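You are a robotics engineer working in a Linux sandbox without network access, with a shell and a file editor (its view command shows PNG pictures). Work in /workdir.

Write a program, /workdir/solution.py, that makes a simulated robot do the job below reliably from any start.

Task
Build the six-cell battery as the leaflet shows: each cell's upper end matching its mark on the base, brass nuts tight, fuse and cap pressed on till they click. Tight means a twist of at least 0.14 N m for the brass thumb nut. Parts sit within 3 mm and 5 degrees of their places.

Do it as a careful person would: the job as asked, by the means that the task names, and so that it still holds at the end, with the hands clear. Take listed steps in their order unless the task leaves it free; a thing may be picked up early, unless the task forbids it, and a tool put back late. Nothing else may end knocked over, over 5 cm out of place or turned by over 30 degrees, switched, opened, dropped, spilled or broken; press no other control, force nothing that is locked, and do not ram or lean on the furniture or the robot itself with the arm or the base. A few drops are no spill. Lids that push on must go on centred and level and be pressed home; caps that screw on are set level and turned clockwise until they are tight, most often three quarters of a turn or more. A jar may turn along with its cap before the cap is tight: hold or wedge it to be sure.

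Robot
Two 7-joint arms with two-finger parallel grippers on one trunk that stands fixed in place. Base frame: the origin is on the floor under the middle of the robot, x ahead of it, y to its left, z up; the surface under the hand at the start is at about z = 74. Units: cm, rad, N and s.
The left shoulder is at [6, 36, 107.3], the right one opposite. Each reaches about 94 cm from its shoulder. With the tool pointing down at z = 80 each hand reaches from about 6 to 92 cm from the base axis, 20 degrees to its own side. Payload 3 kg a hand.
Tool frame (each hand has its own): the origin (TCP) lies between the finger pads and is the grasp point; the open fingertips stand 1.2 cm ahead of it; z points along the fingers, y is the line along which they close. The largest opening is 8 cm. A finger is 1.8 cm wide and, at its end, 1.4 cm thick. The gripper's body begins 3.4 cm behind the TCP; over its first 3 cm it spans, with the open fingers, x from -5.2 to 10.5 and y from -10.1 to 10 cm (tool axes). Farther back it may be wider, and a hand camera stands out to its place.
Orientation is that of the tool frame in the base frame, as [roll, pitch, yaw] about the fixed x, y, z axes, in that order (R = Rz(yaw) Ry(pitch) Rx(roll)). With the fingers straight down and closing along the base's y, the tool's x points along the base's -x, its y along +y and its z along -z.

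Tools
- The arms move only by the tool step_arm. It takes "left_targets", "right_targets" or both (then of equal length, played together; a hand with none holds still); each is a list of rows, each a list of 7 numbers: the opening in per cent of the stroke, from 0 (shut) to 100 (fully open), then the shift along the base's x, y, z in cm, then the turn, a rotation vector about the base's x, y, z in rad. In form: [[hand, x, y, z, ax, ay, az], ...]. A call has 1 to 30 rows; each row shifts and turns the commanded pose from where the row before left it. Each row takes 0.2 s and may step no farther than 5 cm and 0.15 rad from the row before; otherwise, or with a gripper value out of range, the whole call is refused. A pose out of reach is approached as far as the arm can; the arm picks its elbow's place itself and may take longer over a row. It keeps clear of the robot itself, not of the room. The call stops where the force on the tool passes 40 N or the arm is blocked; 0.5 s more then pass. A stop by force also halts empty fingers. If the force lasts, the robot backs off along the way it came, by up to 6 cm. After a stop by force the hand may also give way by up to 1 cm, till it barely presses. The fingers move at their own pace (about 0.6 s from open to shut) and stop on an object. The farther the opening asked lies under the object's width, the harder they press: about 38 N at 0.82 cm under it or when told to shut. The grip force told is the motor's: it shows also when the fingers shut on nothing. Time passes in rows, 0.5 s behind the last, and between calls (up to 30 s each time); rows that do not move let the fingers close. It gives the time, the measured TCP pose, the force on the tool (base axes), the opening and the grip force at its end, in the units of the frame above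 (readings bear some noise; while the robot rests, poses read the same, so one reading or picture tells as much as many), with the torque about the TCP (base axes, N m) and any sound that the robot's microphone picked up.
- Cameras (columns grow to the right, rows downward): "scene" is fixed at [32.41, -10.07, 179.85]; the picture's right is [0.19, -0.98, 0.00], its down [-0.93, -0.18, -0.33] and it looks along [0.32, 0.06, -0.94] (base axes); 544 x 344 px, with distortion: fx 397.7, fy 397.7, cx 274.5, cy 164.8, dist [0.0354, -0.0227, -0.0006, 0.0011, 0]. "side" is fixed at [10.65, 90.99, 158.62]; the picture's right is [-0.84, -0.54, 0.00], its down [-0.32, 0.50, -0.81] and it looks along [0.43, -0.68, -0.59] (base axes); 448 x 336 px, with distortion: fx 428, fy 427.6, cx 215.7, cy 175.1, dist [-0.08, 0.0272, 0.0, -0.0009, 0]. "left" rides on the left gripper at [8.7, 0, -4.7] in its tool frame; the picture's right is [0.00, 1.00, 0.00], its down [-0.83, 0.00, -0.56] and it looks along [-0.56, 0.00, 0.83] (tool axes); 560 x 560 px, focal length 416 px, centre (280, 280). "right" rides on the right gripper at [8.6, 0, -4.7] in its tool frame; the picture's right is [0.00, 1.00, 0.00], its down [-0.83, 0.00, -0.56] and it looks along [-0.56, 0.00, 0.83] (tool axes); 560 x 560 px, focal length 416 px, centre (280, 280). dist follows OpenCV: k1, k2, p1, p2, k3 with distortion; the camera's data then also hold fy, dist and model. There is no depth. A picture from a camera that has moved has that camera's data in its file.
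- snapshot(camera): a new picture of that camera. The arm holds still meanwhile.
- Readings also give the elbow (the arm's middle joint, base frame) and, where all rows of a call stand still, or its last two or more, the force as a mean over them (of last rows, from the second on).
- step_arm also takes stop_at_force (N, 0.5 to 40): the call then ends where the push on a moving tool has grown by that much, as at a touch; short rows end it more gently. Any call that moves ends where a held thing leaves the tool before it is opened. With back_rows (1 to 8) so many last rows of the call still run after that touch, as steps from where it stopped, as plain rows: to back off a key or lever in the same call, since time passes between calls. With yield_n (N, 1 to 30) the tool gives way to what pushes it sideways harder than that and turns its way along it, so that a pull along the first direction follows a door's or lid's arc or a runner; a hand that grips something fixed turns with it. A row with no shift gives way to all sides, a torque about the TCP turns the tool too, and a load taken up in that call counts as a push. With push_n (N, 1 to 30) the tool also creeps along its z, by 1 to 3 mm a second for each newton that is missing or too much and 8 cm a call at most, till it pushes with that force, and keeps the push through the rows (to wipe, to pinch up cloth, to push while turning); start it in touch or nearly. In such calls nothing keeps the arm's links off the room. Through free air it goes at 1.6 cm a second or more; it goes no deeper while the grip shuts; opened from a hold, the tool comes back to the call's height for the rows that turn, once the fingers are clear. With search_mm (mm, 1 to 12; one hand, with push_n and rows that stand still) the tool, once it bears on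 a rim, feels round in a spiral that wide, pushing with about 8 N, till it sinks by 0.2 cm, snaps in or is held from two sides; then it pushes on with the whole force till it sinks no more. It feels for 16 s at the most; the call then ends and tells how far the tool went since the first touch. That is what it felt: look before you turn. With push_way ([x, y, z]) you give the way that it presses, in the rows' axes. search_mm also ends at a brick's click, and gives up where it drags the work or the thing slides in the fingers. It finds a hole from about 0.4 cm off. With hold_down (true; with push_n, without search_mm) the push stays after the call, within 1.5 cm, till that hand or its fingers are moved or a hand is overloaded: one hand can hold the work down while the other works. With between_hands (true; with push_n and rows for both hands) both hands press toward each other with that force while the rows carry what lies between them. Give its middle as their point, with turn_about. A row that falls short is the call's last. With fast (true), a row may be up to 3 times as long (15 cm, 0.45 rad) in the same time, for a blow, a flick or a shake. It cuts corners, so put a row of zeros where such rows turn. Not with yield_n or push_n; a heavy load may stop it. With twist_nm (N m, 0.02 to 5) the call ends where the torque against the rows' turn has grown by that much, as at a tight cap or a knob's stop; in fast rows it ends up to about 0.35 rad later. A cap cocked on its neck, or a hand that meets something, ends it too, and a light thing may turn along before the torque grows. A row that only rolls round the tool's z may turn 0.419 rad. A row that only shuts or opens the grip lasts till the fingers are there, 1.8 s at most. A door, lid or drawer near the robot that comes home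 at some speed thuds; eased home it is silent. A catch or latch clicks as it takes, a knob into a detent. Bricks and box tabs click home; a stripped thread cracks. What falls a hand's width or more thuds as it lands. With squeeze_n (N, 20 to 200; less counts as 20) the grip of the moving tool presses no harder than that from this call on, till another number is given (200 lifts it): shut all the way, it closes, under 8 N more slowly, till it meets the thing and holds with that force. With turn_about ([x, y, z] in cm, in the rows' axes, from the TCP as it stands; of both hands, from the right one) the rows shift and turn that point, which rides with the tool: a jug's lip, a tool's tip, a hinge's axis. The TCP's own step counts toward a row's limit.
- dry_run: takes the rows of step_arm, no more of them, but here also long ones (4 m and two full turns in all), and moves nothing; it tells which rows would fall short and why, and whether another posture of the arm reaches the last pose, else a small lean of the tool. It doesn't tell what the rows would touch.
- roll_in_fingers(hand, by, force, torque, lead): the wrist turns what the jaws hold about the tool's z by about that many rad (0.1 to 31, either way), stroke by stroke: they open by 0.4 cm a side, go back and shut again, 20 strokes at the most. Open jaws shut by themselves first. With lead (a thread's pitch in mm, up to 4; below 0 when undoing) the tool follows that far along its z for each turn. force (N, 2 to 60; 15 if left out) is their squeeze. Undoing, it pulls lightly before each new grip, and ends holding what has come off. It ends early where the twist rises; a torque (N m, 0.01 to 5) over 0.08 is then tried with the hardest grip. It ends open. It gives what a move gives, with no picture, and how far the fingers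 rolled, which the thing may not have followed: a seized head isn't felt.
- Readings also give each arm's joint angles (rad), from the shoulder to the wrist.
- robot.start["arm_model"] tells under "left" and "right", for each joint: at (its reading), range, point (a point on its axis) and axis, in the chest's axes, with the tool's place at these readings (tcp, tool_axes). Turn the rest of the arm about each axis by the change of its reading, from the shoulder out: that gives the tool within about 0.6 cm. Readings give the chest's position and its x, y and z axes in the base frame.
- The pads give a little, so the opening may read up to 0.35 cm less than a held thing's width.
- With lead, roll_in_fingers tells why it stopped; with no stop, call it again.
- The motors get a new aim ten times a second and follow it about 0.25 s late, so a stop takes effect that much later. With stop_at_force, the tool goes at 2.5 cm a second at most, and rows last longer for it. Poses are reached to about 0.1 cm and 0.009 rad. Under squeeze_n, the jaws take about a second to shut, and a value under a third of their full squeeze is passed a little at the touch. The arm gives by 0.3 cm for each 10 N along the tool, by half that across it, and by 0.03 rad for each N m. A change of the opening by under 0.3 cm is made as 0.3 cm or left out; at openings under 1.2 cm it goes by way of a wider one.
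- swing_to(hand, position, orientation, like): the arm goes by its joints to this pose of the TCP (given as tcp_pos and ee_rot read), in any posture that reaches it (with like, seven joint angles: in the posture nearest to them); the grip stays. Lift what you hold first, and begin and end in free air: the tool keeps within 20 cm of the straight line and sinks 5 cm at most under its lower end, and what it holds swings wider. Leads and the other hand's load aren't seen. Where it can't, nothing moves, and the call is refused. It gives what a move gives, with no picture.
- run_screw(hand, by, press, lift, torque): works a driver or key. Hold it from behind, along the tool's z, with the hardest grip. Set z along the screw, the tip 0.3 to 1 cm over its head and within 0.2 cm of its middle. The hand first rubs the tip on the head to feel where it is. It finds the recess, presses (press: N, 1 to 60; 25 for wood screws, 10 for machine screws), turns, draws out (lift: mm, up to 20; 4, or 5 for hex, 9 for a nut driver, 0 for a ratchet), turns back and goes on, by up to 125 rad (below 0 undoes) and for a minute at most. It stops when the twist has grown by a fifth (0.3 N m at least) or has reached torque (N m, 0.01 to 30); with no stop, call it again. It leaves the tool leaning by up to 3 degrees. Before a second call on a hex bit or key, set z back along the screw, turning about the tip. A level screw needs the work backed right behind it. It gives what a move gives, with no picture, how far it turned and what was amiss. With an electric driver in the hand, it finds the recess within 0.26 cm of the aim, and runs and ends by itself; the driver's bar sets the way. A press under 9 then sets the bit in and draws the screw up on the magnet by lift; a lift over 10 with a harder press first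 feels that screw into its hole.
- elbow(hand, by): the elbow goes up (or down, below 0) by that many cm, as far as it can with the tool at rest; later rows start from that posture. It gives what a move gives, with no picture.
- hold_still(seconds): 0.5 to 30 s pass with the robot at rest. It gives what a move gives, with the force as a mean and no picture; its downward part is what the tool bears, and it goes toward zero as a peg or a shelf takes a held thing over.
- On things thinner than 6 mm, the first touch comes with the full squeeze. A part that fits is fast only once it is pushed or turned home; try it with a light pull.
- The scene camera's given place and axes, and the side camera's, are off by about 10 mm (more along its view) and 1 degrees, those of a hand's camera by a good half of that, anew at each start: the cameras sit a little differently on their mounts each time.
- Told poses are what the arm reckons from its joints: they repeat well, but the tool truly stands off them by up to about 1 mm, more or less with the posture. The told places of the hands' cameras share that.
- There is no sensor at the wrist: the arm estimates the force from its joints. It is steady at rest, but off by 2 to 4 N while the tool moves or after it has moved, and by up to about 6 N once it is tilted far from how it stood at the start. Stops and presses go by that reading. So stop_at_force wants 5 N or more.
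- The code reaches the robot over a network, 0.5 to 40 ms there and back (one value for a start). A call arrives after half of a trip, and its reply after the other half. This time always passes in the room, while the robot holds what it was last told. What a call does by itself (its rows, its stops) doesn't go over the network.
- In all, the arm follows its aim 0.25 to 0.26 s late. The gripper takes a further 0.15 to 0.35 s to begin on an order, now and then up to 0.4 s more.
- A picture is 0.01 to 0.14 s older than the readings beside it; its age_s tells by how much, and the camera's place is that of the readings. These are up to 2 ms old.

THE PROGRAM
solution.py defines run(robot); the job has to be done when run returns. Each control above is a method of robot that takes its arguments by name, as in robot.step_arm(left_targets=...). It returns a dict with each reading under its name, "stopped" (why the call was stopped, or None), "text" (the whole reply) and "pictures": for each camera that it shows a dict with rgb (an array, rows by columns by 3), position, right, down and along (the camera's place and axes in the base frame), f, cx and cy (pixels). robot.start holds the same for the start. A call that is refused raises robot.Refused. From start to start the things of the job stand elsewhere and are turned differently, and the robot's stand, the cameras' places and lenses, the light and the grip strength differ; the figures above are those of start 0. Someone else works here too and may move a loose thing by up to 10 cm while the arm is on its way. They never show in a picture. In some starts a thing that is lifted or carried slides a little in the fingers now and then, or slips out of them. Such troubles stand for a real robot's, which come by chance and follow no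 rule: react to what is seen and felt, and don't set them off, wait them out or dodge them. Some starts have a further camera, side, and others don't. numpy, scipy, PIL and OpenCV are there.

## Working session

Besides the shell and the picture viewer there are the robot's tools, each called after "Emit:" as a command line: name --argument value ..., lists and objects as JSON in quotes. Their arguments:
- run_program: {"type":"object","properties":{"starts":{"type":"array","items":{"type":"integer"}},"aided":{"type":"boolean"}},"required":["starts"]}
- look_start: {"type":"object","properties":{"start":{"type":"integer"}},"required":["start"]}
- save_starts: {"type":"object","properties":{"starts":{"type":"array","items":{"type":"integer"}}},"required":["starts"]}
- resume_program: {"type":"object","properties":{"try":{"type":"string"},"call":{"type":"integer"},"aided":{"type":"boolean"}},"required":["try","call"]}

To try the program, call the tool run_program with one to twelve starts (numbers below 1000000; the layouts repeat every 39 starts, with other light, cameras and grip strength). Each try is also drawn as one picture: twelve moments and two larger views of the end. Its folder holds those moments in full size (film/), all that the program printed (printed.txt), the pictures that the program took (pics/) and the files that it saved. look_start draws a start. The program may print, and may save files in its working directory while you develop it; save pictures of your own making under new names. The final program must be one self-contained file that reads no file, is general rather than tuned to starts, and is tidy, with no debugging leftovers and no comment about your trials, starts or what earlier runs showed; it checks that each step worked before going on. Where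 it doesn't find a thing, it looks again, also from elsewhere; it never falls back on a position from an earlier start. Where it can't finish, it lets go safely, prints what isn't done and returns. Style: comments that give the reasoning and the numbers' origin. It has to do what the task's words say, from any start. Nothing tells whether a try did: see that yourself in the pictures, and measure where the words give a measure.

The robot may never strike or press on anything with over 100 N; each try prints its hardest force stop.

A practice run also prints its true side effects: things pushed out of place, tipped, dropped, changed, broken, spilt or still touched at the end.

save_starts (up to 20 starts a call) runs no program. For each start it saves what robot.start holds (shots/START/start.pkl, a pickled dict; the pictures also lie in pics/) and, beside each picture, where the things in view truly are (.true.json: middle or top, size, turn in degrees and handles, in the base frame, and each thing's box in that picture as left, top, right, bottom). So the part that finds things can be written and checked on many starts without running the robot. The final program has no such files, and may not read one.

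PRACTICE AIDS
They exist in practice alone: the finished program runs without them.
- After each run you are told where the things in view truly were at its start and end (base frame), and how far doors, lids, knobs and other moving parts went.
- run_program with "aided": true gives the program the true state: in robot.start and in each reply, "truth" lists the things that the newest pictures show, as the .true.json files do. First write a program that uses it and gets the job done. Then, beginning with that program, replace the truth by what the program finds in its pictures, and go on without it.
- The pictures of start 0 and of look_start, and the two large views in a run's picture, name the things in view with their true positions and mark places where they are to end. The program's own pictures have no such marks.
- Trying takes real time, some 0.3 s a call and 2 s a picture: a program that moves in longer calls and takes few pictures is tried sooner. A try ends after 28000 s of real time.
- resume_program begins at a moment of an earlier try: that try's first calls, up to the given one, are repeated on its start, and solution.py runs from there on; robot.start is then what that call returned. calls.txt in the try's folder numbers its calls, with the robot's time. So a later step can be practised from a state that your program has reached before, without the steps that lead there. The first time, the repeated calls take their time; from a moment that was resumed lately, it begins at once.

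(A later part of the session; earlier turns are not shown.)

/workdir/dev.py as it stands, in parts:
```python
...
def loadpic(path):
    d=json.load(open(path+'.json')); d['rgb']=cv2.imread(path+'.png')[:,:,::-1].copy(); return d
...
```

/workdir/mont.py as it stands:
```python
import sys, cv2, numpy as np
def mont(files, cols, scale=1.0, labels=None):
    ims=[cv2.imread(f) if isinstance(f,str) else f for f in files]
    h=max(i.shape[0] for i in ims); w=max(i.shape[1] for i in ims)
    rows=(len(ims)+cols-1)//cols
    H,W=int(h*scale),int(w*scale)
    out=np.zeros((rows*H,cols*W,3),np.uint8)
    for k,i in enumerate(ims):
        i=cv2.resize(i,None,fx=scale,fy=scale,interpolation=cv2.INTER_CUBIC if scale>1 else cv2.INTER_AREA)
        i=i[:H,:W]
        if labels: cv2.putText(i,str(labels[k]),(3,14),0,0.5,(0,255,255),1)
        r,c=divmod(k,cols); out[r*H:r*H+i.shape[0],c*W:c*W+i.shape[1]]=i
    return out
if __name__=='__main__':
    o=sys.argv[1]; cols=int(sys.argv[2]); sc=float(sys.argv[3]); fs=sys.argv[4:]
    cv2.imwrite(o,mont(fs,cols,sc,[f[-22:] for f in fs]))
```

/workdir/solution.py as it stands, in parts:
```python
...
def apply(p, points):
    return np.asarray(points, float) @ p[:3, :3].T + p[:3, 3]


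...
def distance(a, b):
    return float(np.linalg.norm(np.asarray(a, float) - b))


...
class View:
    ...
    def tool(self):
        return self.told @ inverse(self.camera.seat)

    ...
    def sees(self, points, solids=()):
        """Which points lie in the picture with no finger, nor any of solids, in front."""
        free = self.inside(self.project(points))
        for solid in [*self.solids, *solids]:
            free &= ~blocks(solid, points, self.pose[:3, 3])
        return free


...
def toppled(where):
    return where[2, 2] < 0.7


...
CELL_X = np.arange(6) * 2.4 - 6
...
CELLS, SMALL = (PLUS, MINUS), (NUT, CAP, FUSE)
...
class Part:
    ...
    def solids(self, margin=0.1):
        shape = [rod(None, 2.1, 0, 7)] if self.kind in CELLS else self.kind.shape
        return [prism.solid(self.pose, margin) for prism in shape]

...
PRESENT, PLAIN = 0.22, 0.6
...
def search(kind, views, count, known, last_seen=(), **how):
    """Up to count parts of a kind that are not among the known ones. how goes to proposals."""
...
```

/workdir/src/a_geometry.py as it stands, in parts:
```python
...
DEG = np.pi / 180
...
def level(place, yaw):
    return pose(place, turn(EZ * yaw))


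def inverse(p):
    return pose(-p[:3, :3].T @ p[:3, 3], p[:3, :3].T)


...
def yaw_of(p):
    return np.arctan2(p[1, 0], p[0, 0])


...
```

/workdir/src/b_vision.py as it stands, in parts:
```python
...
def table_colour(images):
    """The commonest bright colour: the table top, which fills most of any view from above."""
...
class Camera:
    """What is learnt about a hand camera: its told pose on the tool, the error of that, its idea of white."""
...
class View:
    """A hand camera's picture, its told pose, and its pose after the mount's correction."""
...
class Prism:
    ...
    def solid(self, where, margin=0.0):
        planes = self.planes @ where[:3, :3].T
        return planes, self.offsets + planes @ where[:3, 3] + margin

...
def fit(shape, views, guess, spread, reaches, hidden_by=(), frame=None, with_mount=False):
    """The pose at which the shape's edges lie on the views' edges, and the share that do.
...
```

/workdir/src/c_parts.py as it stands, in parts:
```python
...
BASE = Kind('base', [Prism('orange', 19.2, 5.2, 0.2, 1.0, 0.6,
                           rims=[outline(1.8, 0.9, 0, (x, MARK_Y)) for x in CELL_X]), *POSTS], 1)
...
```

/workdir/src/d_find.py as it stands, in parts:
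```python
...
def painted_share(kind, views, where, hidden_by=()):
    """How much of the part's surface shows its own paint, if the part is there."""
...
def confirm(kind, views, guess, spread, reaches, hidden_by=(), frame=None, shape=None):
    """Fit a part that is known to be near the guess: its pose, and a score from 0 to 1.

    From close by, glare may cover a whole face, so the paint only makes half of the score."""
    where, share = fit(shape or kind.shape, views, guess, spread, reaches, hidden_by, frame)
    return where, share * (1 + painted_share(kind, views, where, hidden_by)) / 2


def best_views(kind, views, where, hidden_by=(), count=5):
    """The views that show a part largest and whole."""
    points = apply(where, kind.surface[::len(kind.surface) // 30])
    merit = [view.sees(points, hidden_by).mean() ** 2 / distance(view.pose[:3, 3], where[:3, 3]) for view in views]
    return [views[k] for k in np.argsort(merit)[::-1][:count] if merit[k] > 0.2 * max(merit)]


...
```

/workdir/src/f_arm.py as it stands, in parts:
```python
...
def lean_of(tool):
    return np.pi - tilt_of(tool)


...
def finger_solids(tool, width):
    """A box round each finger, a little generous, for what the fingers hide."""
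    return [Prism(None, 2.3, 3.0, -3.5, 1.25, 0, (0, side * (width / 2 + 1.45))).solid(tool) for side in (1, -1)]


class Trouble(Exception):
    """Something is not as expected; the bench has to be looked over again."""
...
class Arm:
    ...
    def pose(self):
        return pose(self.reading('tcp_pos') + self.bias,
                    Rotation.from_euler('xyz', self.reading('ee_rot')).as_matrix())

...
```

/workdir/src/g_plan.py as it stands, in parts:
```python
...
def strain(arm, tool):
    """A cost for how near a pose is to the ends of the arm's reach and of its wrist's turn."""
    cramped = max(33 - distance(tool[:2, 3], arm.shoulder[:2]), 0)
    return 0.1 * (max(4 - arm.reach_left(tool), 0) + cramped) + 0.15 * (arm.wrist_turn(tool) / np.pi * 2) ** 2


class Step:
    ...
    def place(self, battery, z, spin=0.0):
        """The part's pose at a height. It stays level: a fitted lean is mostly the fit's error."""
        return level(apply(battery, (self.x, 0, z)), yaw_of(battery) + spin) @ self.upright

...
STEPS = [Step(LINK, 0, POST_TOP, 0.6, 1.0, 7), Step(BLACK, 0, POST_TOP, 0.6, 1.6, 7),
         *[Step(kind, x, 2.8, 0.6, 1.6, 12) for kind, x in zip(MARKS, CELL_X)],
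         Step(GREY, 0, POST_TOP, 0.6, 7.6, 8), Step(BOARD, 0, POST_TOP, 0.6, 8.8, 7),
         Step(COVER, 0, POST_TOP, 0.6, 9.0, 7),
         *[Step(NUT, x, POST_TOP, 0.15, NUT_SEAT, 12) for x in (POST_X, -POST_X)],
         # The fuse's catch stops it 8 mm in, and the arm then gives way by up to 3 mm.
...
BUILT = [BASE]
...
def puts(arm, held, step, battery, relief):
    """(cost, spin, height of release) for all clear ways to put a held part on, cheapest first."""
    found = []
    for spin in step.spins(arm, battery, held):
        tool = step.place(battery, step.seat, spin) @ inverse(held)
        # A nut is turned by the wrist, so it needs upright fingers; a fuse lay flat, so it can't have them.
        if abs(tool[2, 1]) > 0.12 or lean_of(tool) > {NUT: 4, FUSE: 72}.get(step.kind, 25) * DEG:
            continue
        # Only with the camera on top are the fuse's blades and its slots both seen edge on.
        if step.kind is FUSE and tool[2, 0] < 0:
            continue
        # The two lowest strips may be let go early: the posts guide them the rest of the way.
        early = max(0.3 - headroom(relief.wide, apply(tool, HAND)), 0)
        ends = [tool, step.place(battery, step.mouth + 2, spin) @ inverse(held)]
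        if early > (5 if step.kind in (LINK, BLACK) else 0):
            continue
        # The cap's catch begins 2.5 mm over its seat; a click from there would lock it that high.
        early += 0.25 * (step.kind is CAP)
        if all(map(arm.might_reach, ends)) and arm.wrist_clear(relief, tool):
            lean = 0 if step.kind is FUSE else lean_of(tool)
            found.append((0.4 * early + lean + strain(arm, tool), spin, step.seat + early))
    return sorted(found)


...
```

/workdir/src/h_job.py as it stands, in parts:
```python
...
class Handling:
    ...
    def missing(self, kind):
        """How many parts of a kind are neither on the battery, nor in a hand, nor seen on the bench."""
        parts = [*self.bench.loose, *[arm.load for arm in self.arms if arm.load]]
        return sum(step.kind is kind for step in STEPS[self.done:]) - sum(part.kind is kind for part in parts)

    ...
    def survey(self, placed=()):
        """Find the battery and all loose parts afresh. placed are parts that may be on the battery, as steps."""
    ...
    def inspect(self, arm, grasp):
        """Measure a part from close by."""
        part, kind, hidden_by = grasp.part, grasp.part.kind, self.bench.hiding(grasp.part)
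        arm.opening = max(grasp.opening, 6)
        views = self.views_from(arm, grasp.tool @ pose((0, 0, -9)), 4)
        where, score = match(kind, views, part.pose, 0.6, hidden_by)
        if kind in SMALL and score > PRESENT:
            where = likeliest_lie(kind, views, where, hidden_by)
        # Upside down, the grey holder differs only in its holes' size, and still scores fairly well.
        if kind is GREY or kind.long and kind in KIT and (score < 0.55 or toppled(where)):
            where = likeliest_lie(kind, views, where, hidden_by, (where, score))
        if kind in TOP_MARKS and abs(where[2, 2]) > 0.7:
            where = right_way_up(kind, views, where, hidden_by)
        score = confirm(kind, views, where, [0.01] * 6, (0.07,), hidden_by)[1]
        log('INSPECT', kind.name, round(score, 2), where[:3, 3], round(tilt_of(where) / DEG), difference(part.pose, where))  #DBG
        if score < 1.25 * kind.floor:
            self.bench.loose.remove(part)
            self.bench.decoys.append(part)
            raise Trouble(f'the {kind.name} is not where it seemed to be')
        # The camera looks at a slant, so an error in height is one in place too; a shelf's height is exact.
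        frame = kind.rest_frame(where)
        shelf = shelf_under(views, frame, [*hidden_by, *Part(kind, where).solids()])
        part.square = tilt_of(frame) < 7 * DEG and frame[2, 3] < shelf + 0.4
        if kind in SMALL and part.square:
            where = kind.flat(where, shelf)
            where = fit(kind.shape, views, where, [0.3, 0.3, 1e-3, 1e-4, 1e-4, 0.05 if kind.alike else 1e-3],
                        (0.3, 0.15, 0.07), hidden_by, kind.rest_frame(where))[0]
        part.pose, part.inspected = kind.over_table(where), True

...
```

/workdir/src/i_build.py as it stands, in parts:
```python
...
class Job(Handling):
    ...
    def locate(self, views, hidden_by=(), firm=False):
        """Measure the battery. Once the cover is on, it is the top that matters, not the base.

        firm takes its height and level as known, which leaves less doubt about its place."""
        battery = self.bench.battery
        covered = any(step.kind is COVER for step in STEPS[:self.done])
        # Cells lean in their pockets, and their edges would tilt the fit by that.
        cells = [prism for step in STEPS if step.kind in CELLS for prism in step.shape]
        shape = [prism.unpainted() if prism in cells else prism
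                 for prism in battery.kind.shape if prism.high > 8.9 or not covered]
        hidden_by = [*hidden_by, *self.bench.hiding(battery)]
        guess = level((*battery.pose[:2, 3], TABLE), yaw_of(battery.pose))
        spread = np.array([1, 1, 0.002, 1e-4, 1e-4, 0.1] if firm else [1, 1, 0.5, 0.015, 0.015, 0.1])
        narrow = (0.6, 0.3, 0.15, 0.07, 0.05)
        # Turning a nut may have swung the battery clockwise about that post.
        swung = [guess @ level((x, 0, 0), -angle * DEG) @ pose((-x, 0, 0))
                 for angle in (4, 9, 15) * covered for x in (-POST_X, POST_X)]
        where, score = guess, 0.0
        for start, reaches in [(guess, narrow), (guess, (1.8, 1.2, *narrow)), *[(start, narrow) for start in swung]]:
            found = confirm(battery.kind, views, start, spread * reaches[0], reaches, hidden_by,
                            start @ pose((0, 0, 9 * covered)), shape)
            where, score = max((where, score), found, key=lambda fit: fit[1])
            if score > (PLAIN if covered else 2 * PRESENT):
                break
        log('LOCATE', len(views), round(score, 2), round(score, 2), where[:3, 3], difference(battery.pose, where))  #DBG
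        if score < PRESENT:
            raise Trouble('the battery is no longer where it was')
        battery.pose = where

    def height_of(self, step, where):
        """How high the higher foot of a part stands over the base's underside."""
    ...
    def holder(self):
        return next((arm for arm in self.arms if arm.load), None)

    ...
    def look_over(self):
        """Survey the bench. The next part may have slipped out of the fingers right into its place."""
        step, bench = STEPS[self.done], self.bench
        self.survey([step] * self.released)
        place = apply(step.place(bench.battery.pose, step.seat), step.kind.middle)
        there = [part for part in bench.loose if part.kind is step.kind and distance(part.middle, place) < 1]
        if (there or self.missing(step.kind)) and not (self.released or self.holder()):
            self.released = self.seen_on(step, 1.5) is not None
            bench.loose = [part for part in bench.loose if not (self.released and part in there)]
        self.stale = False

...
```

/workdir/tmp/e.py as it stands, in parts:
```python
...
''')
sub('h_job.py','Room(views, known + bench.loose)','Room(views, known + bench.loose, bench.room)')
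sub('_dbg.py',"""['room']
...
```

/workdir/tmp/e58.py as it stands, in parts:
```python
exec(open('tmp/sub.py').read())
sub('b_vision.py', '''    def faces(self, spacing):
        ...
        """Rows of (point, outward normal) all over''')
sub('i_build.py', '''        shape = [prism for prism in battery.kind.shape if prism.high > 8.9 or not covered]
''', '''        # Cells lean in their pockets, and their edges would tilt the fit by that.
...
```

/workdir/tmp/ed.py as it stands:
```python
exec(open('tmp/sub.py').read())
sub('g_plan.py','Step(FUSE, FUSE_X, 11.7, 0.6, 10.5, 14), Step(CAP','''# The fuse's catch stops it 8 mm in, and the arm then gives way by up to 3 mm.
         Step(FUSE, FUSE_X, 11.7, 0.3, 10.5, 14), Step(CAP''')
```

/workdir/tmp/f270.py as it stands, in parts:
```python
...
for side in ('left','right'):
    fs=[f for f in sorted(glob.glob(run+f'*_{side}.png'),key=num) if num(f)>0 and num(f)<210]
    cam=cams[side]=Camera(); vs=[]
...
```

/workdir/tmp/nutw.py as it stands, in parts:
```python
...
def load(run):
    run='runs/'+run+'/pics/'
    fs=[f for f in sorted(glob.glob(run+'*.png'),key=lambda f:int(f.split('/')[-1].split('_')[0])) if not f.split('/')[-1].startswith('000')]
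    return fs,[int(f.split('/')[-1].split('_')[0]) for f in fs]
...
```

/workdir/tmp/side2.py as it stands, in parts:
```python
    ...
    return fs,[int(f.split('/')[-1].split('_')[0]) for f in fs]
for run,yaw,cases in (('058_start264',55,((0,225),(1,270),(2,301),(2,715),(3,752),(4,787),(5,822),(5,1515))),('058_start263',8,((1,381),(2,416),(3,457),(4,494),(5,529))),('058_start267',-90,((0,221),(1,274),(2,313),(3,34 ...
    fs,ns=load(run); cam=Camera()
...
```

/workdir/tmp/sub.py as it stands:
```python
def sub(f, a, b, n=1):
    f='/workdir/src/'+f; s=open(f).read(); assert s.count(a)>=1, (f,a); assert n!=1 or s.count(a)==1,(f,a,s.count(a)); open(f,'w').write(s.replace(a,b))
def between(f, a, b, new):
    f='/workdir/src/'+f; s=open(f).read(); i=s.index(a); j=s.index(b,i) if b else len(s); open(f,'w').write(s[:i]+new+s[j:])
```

```bash
cd /workdir && cat > tmp/e59.py <<'EOF'
exec(open('tmp/sub.py').read())
sub('h_job.py', '''        if score < PRESENT:
            raise Trouble(f'the {kind.name} could not be made out in the fingers')
        arm.held = held
        view.solids += Part(kind, view.tool @ held).solids()
''', '''        # A cell that has gone down behind its neighbours is taken to sit as it did.
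        hidden = kind in CELLS and view.sees(apply(view.tool @ arm.held, kind.surface), hidden_by).mean() < 0.5
        if score >= PRESENT:
            arm.held = held
        elif not hidden:
            raise Trouble(f'the {kind.name} could not be made out in the fingers')
        view.solids += Part(kind, view.tool @ arm.held).solids()
''')
sub('h_job.py', '''        if score < 1.25 * kind.floor:
''', '''        # On its side a strip is a plain wall, much like a tray's, so it has to fit better.
        if score < (1.6 if kind.long and toppled(where) else 1.25) * kind.floor:
''')
sub('g_plan.py', '''            found.append((0.4 * early + lean + strain(arm, tool), spin, step.seat + early))
''', '''            # From the side of the cells that are in already, the camera sees little of the next one.
            hidden = step.kind in CELLS and step.x > CELL_X[0] and tool[:3, 0] @ battery[:3, 0] < 0
            found.append((0.4 * early + lean + 0.5 * hidden + strain(arm, tool), spin, step.seat + early))
''')
sub('i_build.py', '''        step, bench = STEPS[self.done], self.bench
        self.survey([step] * self.released)
''', '''        step, bench, hands = STEPS[self.done], self.bench, [arm.pose[:2, 3] for arm in self.arms]
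        self.survey([step] * self.released)
''')
sub('i_build.py', '''        if (there or self.missing(step.kind)) and not (self.released or self.holder()):
''', '''        # If a hand has just been over that place, a find elsewhere may be something else of the part's colour.
        over = self.surveys > 1 and any(distance(hand, place[:2]) < 5 for hand in hands)
        if (there or over or self.missing(step.kind)) and not (self.released or self.holder()):
''')
EOF
python3 tmp/e59.py && python3 build.py --final && python3 tmp/unused.py; awk 'length>120' solution.py; diff old/final_3.py solution.py; grep -n "def pose" -B2 -A8 src/f_arm.py; grep -h "SEEN" runs/0[345]*/log.txt | python3 -c "
import sys,re,collections
S=collections.defaultdict(list)
for l in sys.stdin:
    m=re.search(r'SEEN ([a-z ]+) ([\d.]+)',l); S[m[1]].append(float(m[2]))
for k,v in S.items(): v.sort(); print(k,len(v),v[:14],v[len(v)//2])
"
```

```text
2483 lines
unused def run
1370c1370,1372
<             found.append((0.4 * early + lean + strain(arm, tool), spin, step.seat + early))
---
>             # From the side of the cells that are in already, the camera sees little of the next one.
>             hidden = step.kind in CELLS and step.x > CELL_X[0] and tool[:3, 0] @ battery[:3, 0] < 0
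>             found.append((0.4 * early + lean + 0.5 * hidden + strain(arm, tool), spin, step.seat + early))
1866c1868,1869
<         if score < 1.25 * kind.floor:
---
>         # On its side a strip is a plain wall, much like a tray's, so it has to fit better.
>         if score < (1.6 if kind.long and toppled(where) else 1.25) * kind.floor:
1961c1964,1968
<         if score < PRESENT:
---
>         # A cell that has gone down behind its neighbours is taken to sit as it did.
>         hidden = kind in CELLS and view.sees(apply(view.tool @ arm.held, kind.surface), hidden_by).mean() < 0.5
>         if score >= PRESENT:
>             arm.held = held
>         elif not hidden:
1963,1964c1970
<         arm.held = held
<         view.solids += Part(kind, view.tool @ held).solids()
---
>         view.solids += Part(kind, view.tool @ arm.held).solids()
2410c2416
<         step, bench = STEPS[self.done], self.bench
---
>         step, bench, hands = STEPS[self.done], self.bench, [arm.pose[:2, 3] for arm in self.arms]
2414c2420,2422
<         if (there or self.missing(step.kind)) and not (self.released or self.holder()):
---
>         # If a hand has just been over that place, a find elsewhere may be something else of the part's colour.
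>         over = self.surveys > 1 and any(distance(hand, place[:2]) < 5 for hand in hands)
>         if (there or over or self.missing(step.kind)) and not (self.released or self.holder()):
118-
119-    @property
120:    def pose(self):
121-        return pose(self.reading('tcp_pos') + self.bias,
122-                    Rotation.from_euler('xyz', self.reading('ee_rot')).as_matrix())
123-
124-    @property
125-    def width(self):
126-        return float(self.reading('width'))
127-
128-    def bearing(self, place):
nut 767 [0.0, 0.03, 0.03, 0.09, 0.1, 0.16, 0.19, 0.34, 0.34, 0.37, 0.37, 0.39, 0.39, 0.39] 0.61
link strip 113 [0.7, 0.7, 0.7, 0.74, 0.75, 0.76, 0.77, 0.77, 0.77, 0.77, 0.78, 0.78, 0.78, 0.78] 0.9
black holder 113 [0.56, 0.64, 0.68, 0.7, 0.7, 0.73, 0.73, 0.74, 0.74, 0.77, 0.77, 0.78, 0.78, 0.78] 0.88
plus cell 334 [0.1, 0.35, 0.38, 0.44, 0.44, 0.48, 0.48, 0.5, 0.5, 0.5, 0.5, 0.5, 0.51, 0.51] 0.74
minus cell 333 [0.4, 0.41, 0.41, 0.41, 0.41, 0.43, 0.43, 0.43, 0.44, 0.46, 0.47, 0.48, 0.49, 0.49] 0.73
grey holder 112 [0.13, 0.32, 0.43, 0.49, 0.49, 0.56, 0.57, 0.58, 0.62, 0.62, 0.63, 0.64, 0.64, 0.64] 0.8
contact board 108 [0.39, 0.48, 0.52, 0.53, 0.56, 0.57, 0.58, 0.58, 0.58, 0.61, 0.61, 0.61, 0.62, 0.62] 0.72
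cover 108 [0.53, 0.63, 0.64, 0.65, 0.67, 0.68, 0.71, 0.72, 0.73, 0.75, 0.75, 0.75, 0.76, 0.76] 0.87
fuse 159 [0.0, 0.0, 0.0, 0.0, 0.0, 0.0, 0.23, 0.24, 0.3, 0.31, 0.38, 0.39, 0.39, 0.4] 0.65
cap 132 [0.52, 0.57, 0.58, 0.59, 0.6, 0.62, 0.62, 0.62, 0.64, 0.67, 0.67, 0.68, 0.69, 0.71] 0.94
```

```bash
cd /workdir && export PYTHONPATH=$PYTHONPATH:/workdir; cat dev.py | head -30; cat > tmp/absent.py <<'EOF'
# score of the NEXT step's part, which is absent, in the check pictures of a final-build run
from dev import *
import sys
num=lambda f:int(f.split('/')[-1].split('_')[0])
def seen(step,kind_b,bp,views):
    kind=step.kind; hidden_by=[p.solid(bp,-0.06) for p in kind_b.shape]; best=0
    for z in np.arange(step.seat,step.mouth+0.1,0.4):
        g=step.place(bp,z)
        w,sh=fit(kind.shape,views,g,[0.1,0.1,0.3,0.02,0.05,0.02 if kind.alike else 0.001],(0.25,0.12,0.06),hidden_by,g@inverse(step.upright))
        best=max(best,sh*painted_share(kind,views,w,hidden_by))
    return best
for name,b0 in (('058_start267',(63.0,0.0,-90)),('058_start265',(66.9,5.7,-90)),('058_start274',(44.0,-0.2,-173))):
    run=f'runs/{name}/pics/'; allv={}
    base=level((*b0[:2],74),b0[2]*DEG)
    for side in ('left','right'):
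        fs=[f for f in sorted(glob.glob(run+f'*_{side}.png'),key=num) if num(f)>0]
        cam=Camera(); vs=[]
        for f in fs:
            v=View(loadpic(f[:-4]),cam); v.solids=finger_solids(v.tool,8.0); vs.append(v); allv[num(f)]=v
        cam.white=table_colour([v.rgb for v in vs[:12]])
        views=[v for v in vs[12:19] if num(fs[vs.index(v)])<110]+best_views(BASE,vs[:12],base)
        fit(BASE.shape,views,base,[1,1,0.002,0.003,0.003,0.1],(1.5,1,*(0.5,0.25,0.1,0.05)*3),with_mount=True)
    vs=[allv[n] for n in sorted(allv)]; k=0; done=0; out=[]
    while k<len(vs)-1 and done<12:
        A,B=vs[k:k+2]; step=STEPS[done]; z=74+max(step.seat,5)+9.5
        if all(abs(v.tool[2,3]-z)<0.35 and lean_of(v.tool)<0.03 for v in (A,B)) and 11<distance(A.tool[:3,3],B.tool[:3,3])<13:
            kb=BUILT[done+1]; bp,s=confirm(kb,[A,B],base,[1,1,0.3,0.01,0.01,0.1],(1.2,0.6,0.3,0.15,0.07,0.05))
            here=seen(step,BUILT[done],bp,[A,B])
            if here>0.3:
                base=level((*bp[:2,3],74),yaw_of(bp))
                out.append('%s %.2f/next %.2f'%(step.kind.name[:5],here,seen(STEPS[done+1],kb,bp,[A,B]))); done+=1; k+=1
        k+=1
    print(name,out,flush=True)
EOF
timeout 570 python3 tmp/absent.py
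```

```text
import glob,pickle,json,sys,os
exec("".join(open(f).read() for f in sorted(glob.glob("/workdir/src/[a-y]_*.py"))))
QUICK=False
def log(*a): pass
from mont import mont
np.set_printoptions(precision=3,suppress=True,linewidth=160)
def draw(view,shape,where,scale=2,reach=None,crop=True,hidden=(),img=None):
    im=cv2.resize(view.rgb[:,:,::-1],None,fx=scale,fy=scale,interpolation=cv2.INTER_CUBIC) if img is None else img
    f=find_edges(view,shape,where,reach or 0.05,hidden)
    px=view.project(apply(where,f[:,:3]))
    for p,r in zip(px,f):
        ok=r[7]>0.25 and abs(r[8])<1
        cv2.circle(im,tuple(np.round(((p+0.5)*scale-0.5)*16).astype(int)),12,(0,255,0) if ok else (255,0,255),-1,cv2.LINE_AA,4)
    if crop and len(px):
        lo=np.maximum((px.min(0)-15)*scale,0).astype(int); hi=((px.max(0)+15)*scale).astype(int)
        im=im[lo[1]:hi[1],lo[0]:hi[0]]
    return im
def rectify(view,where,z,xr,yr,res=0.01):
    xs=np.arange(xr[0],xr[1],res); ys=np.arange(yr[1],yr[0],-res)
    X,Y=np.meshgrid(xs,ys); P=np.stack([X,Y,0*X+z],-1)
    px=view.project(apply(where,P)).astype(np.float32)
    return cv2.remap(view.rgb[:,:,::-1].copy(),px,None,cv2.INTER_CUBIC)
def grid(im,xr,yr,res,step=1.0):
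    im=im.copy()
    for x in np.arange(np.ceil(xr[0]/step)*step,xr[1],step):
        c=int(round((x-xr[0])/res)); im[::4,min(c,im.shape[1]-1)]=(255,255,0); cv2.putText(im,f'{x:g}',(c+2,10),0,0.35,(255,255,0),1)
    for y in np.arange(np.ceil(yr[0]/step)*step,yr[1],step):
        r=int(round((yr[1]-y)/res)); im[min(r,im.shape[0]-1),::4]=(255,255,0); cv2.putText(im,f'{y:g}',(2,r-2),0,0.35,(255,255,0),1)
    return im
def loadpic(path):
058_start267 ['link  0.80/next 0.03', 'black 0.67/next 0.01', 'plus  0.33/next 0.30', 'minus 0.39/next 0.43', 'plus  0.33/next 0.40']
058_start265 ['link  0.94/next 0.01', 'black 0.84/next 0.01', 'plus  0.44/next 0.38', 'minus 0.43/next 0.48', 'plus  0.45/next 0.45']
058_start274 ['link  0.91/next 0.01', 'black 0.84/next 0.00', 'plus  0.79/next 0.01', 'minus 0.79/next 0.01', 'plus  0.74/next 0.00', 'minus 0.67/next 0.01', 'plus  0.79/next 0.01', 'minus 0.76/next 0.07', 'grey  0.90/next 0.00', 'conta 0.75/next 0.00', 'cover 0.90/next 0.00', 'nut 0.78/next 0.00']
```

```bash
cd /workdir && export PYTHONPATH=$PYTHONPATH:/workdir; sed -i "s|        fit(BASE.shape,views,base,\(.*\))$|        print(side,'cal',len(views),round(fit(BASE.shape,views,base,\1)[1],2),cam.mount[:3,3])|; s|            if here>0.3:|            print('   ',sorted(allv)[k],step.kind.name,'battery %.2f here %.2f'%(s,here),bp[:3,3])\n            if here>0.3:|; s|,('058_start274',(44.0,-0.2,-173))||; s|,('058_start265',(66.9,5.7,-90))|,|" tmp/absent.py && timeout 570 python3 tmp/absent.py
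```

```text
left cal 12 0.86 [-1.131 -0.013  0.121]
right cal 12 0.79 [-0.151  0.179 -0.601]
    146 link strip battery 0.71 here 0.80 [62.839 -0.105 74.119]
    194 black holder battery 0.60 here 0.67 [62.812 -0.068 74.101]
    323 plus cell battery 0.44 here 0.33 [62.843 -0.097 74.125]
    353 minus cell battery 0.52 here 0.39 [62.82  -0.027 74.187]
    388 plus cell battery 0.50 here 0.33 [62.844 -0.028 74.204]
    416 minus cell battery 0.44 here 0.30 [62.857  0.055 74.076]
058_start267 ['link  0.80/next 0.03', 'black 0.67/next 0.01', 'plus  0.33/next 0.30', 'minus 0.39/next 0.43', 'plus  0.33/next 0.40']
```

```bash
cd /workdir && export PYTHONPATH=$PYTHONPATH:/workdir; sed -i "s|abs(v.tool\[2,3\]-z)<0.35|-0.35<v.tool[2,3]-z<2.5|; s|11<distance(A.tool|9<distance(A.tool|; s|(63.0,0.0,-90)),|(63.0,0.0,-90)),('058_start265',(66.9,5.7,-90))|; s|            print('   ',sorted.*||" tmp/absent.py && timeout 570 python3 tmp/absent.py; python3 - <<'EOF'
import glob,json,numpy as np
a=-0.5975; Rc=np.array([[np.cos(a),0,np.sin(a)],[0,1,0],[-np.sin(a),0,np.cos(a)]])@np.array([[0,-1,0],[1,0,0],[0,0,1]])
for f in sorted(glob.glob('/workdir/runs/058_start267/pics/*.json'),key=lambda f:int(f.split('/')[-1].split('_')[0])):
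    n=int(f.split('/')[-1].split('_')[0])
    if 220<n<330:
        j=json.load(open(f)); R=np.column_stack([j[k] for k in ('right','down','along')])@Rc.T
        print(n,(np.array(j['position'])-R@np.array([8.572,0,-4.748])).round(1),end=' | ')
EOF
```

```text
left cal 12 0.86 [-1.131 -0.013  0.121]
right cal 12 0.79 [-0.151  0.179 -0.601]
058_start267 ['link  0.80/next 0.03', 'black 0.67/next 0.01', 'plus  0.33/next 0.30', 'minus 0.39/next 0.43', 'plus  0.33/next 0.40', 'minus 0.36/next 0.47']
left cal 12 0.88 [0.057 0.064 0.588]
right cal 12 0.89 [ 0.335 -0.18  -0.03 ]
058_start265 ['link  0.94/next 0.01', 'black 0.84/next 0.01', 'plus  0.43/next 0.73', 'minus 0.47/next 0.75', 'plus  0.48/next 0.42', 'minus 0.45/next 0.50', 'plus  0.43/next 0.11']
221 [62.9  6.  92.9] | 224 [62.8  6.  84. ] | 228 [62.9  6.1 82.3] | 232 [68.8  5.7 87.9] | 234 [56.7  5.8 87.9] | 239 [ 72.6 -11.8  89.2] | 241 [ 79.6 -15.9  89.2] | 247 [ 74.9 -26.4  90.1] | 249 [ 68.  -22.6  90.1] | 254 [ 67.8 -17.4  89.9] | 256 [ 74.7 -21.4  89.9] | 262 [ 75.9 -13.8  83.8] | 266 [ 76.  -13.6  84.4] | 270 [68.8  3.7 94.7] | 272 [56.7  3.8 94.7] | 274 [62.8  3.9 92. ] | 277 [62.8  3.9 83.5] | 283 [62.9  3.8 81.9] | 288 [68.7  3.6 87.8] | 290 [56.8  3.7 88.5] | 294 [57.4  2.8 89.5] | 296 [49.3  2.8 89.5] | 301 [53.4  2.7 83.5] | 305 [53.3  2.7 83.9] | 309 [56.8  1.2 94.8] | 311 [68.8  1.2 94.9] | 313 [62.9  1.1 92.1] | 316 [62.9  1.2 83.5] | 319 [62.9  1.3 82. ] | 323 [68.7  1.1 88.4] | 325 [56.6  1.1 88.4] | 
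```

```bash
cd /workdir && export PYTHONPATH=$PYTHONPATH:/workdir; sed -i "s|-0.35<v.tool\[2,3\]-z<2.5|-0.8<v.tool[2,3]-z<0.5|; s|9<distance(A.tool|11<distance(A.tool|" tmp/absent.py && timeout 570 python3 tmp/absent.py
```

```text
left cal 12 0.86 [-1.131 -0.013  0.121]
right cal 12 0.79 [-0.151  0.179 -0.601]
058_start267 ['link  0.80/next 0.03', 'black 0.67/next 0.01', 'plus  0.61/next 0.01', 'minus 0.75/next 0.00', 'plus  0.51/next 0.00', 'minus 0.74/next 0.01', 'plus  0.76/next 0.00', 'minus 0.49/next 0.05', 'grey  0.78/next 0.01', 'conta 0.71/next 0.00', 'cover 0.65/next 0.00', 'nut 0.37/next 0.01']
left cal 12 0.88 [0.057 0.064 0.588]
right cal 12 0.89 [ 0.335 -0.18  -0.03 ]
058_start265 ['link  0.94/next 0.01', 'black 0.84/next 0.01', 'plus  0.57/next 0.00', 'minus 0.47/next 0.76', 'plus  0.45/next 0.75', 'minus 0.42/next 0.76', 'plus  0.49/next 0.79']
```

```bash
cd /workdir && cp solution.py old/final_4.py && rm -rf old/src_final4 && cp -r src old/src_final4
```

```text
(no output)
```

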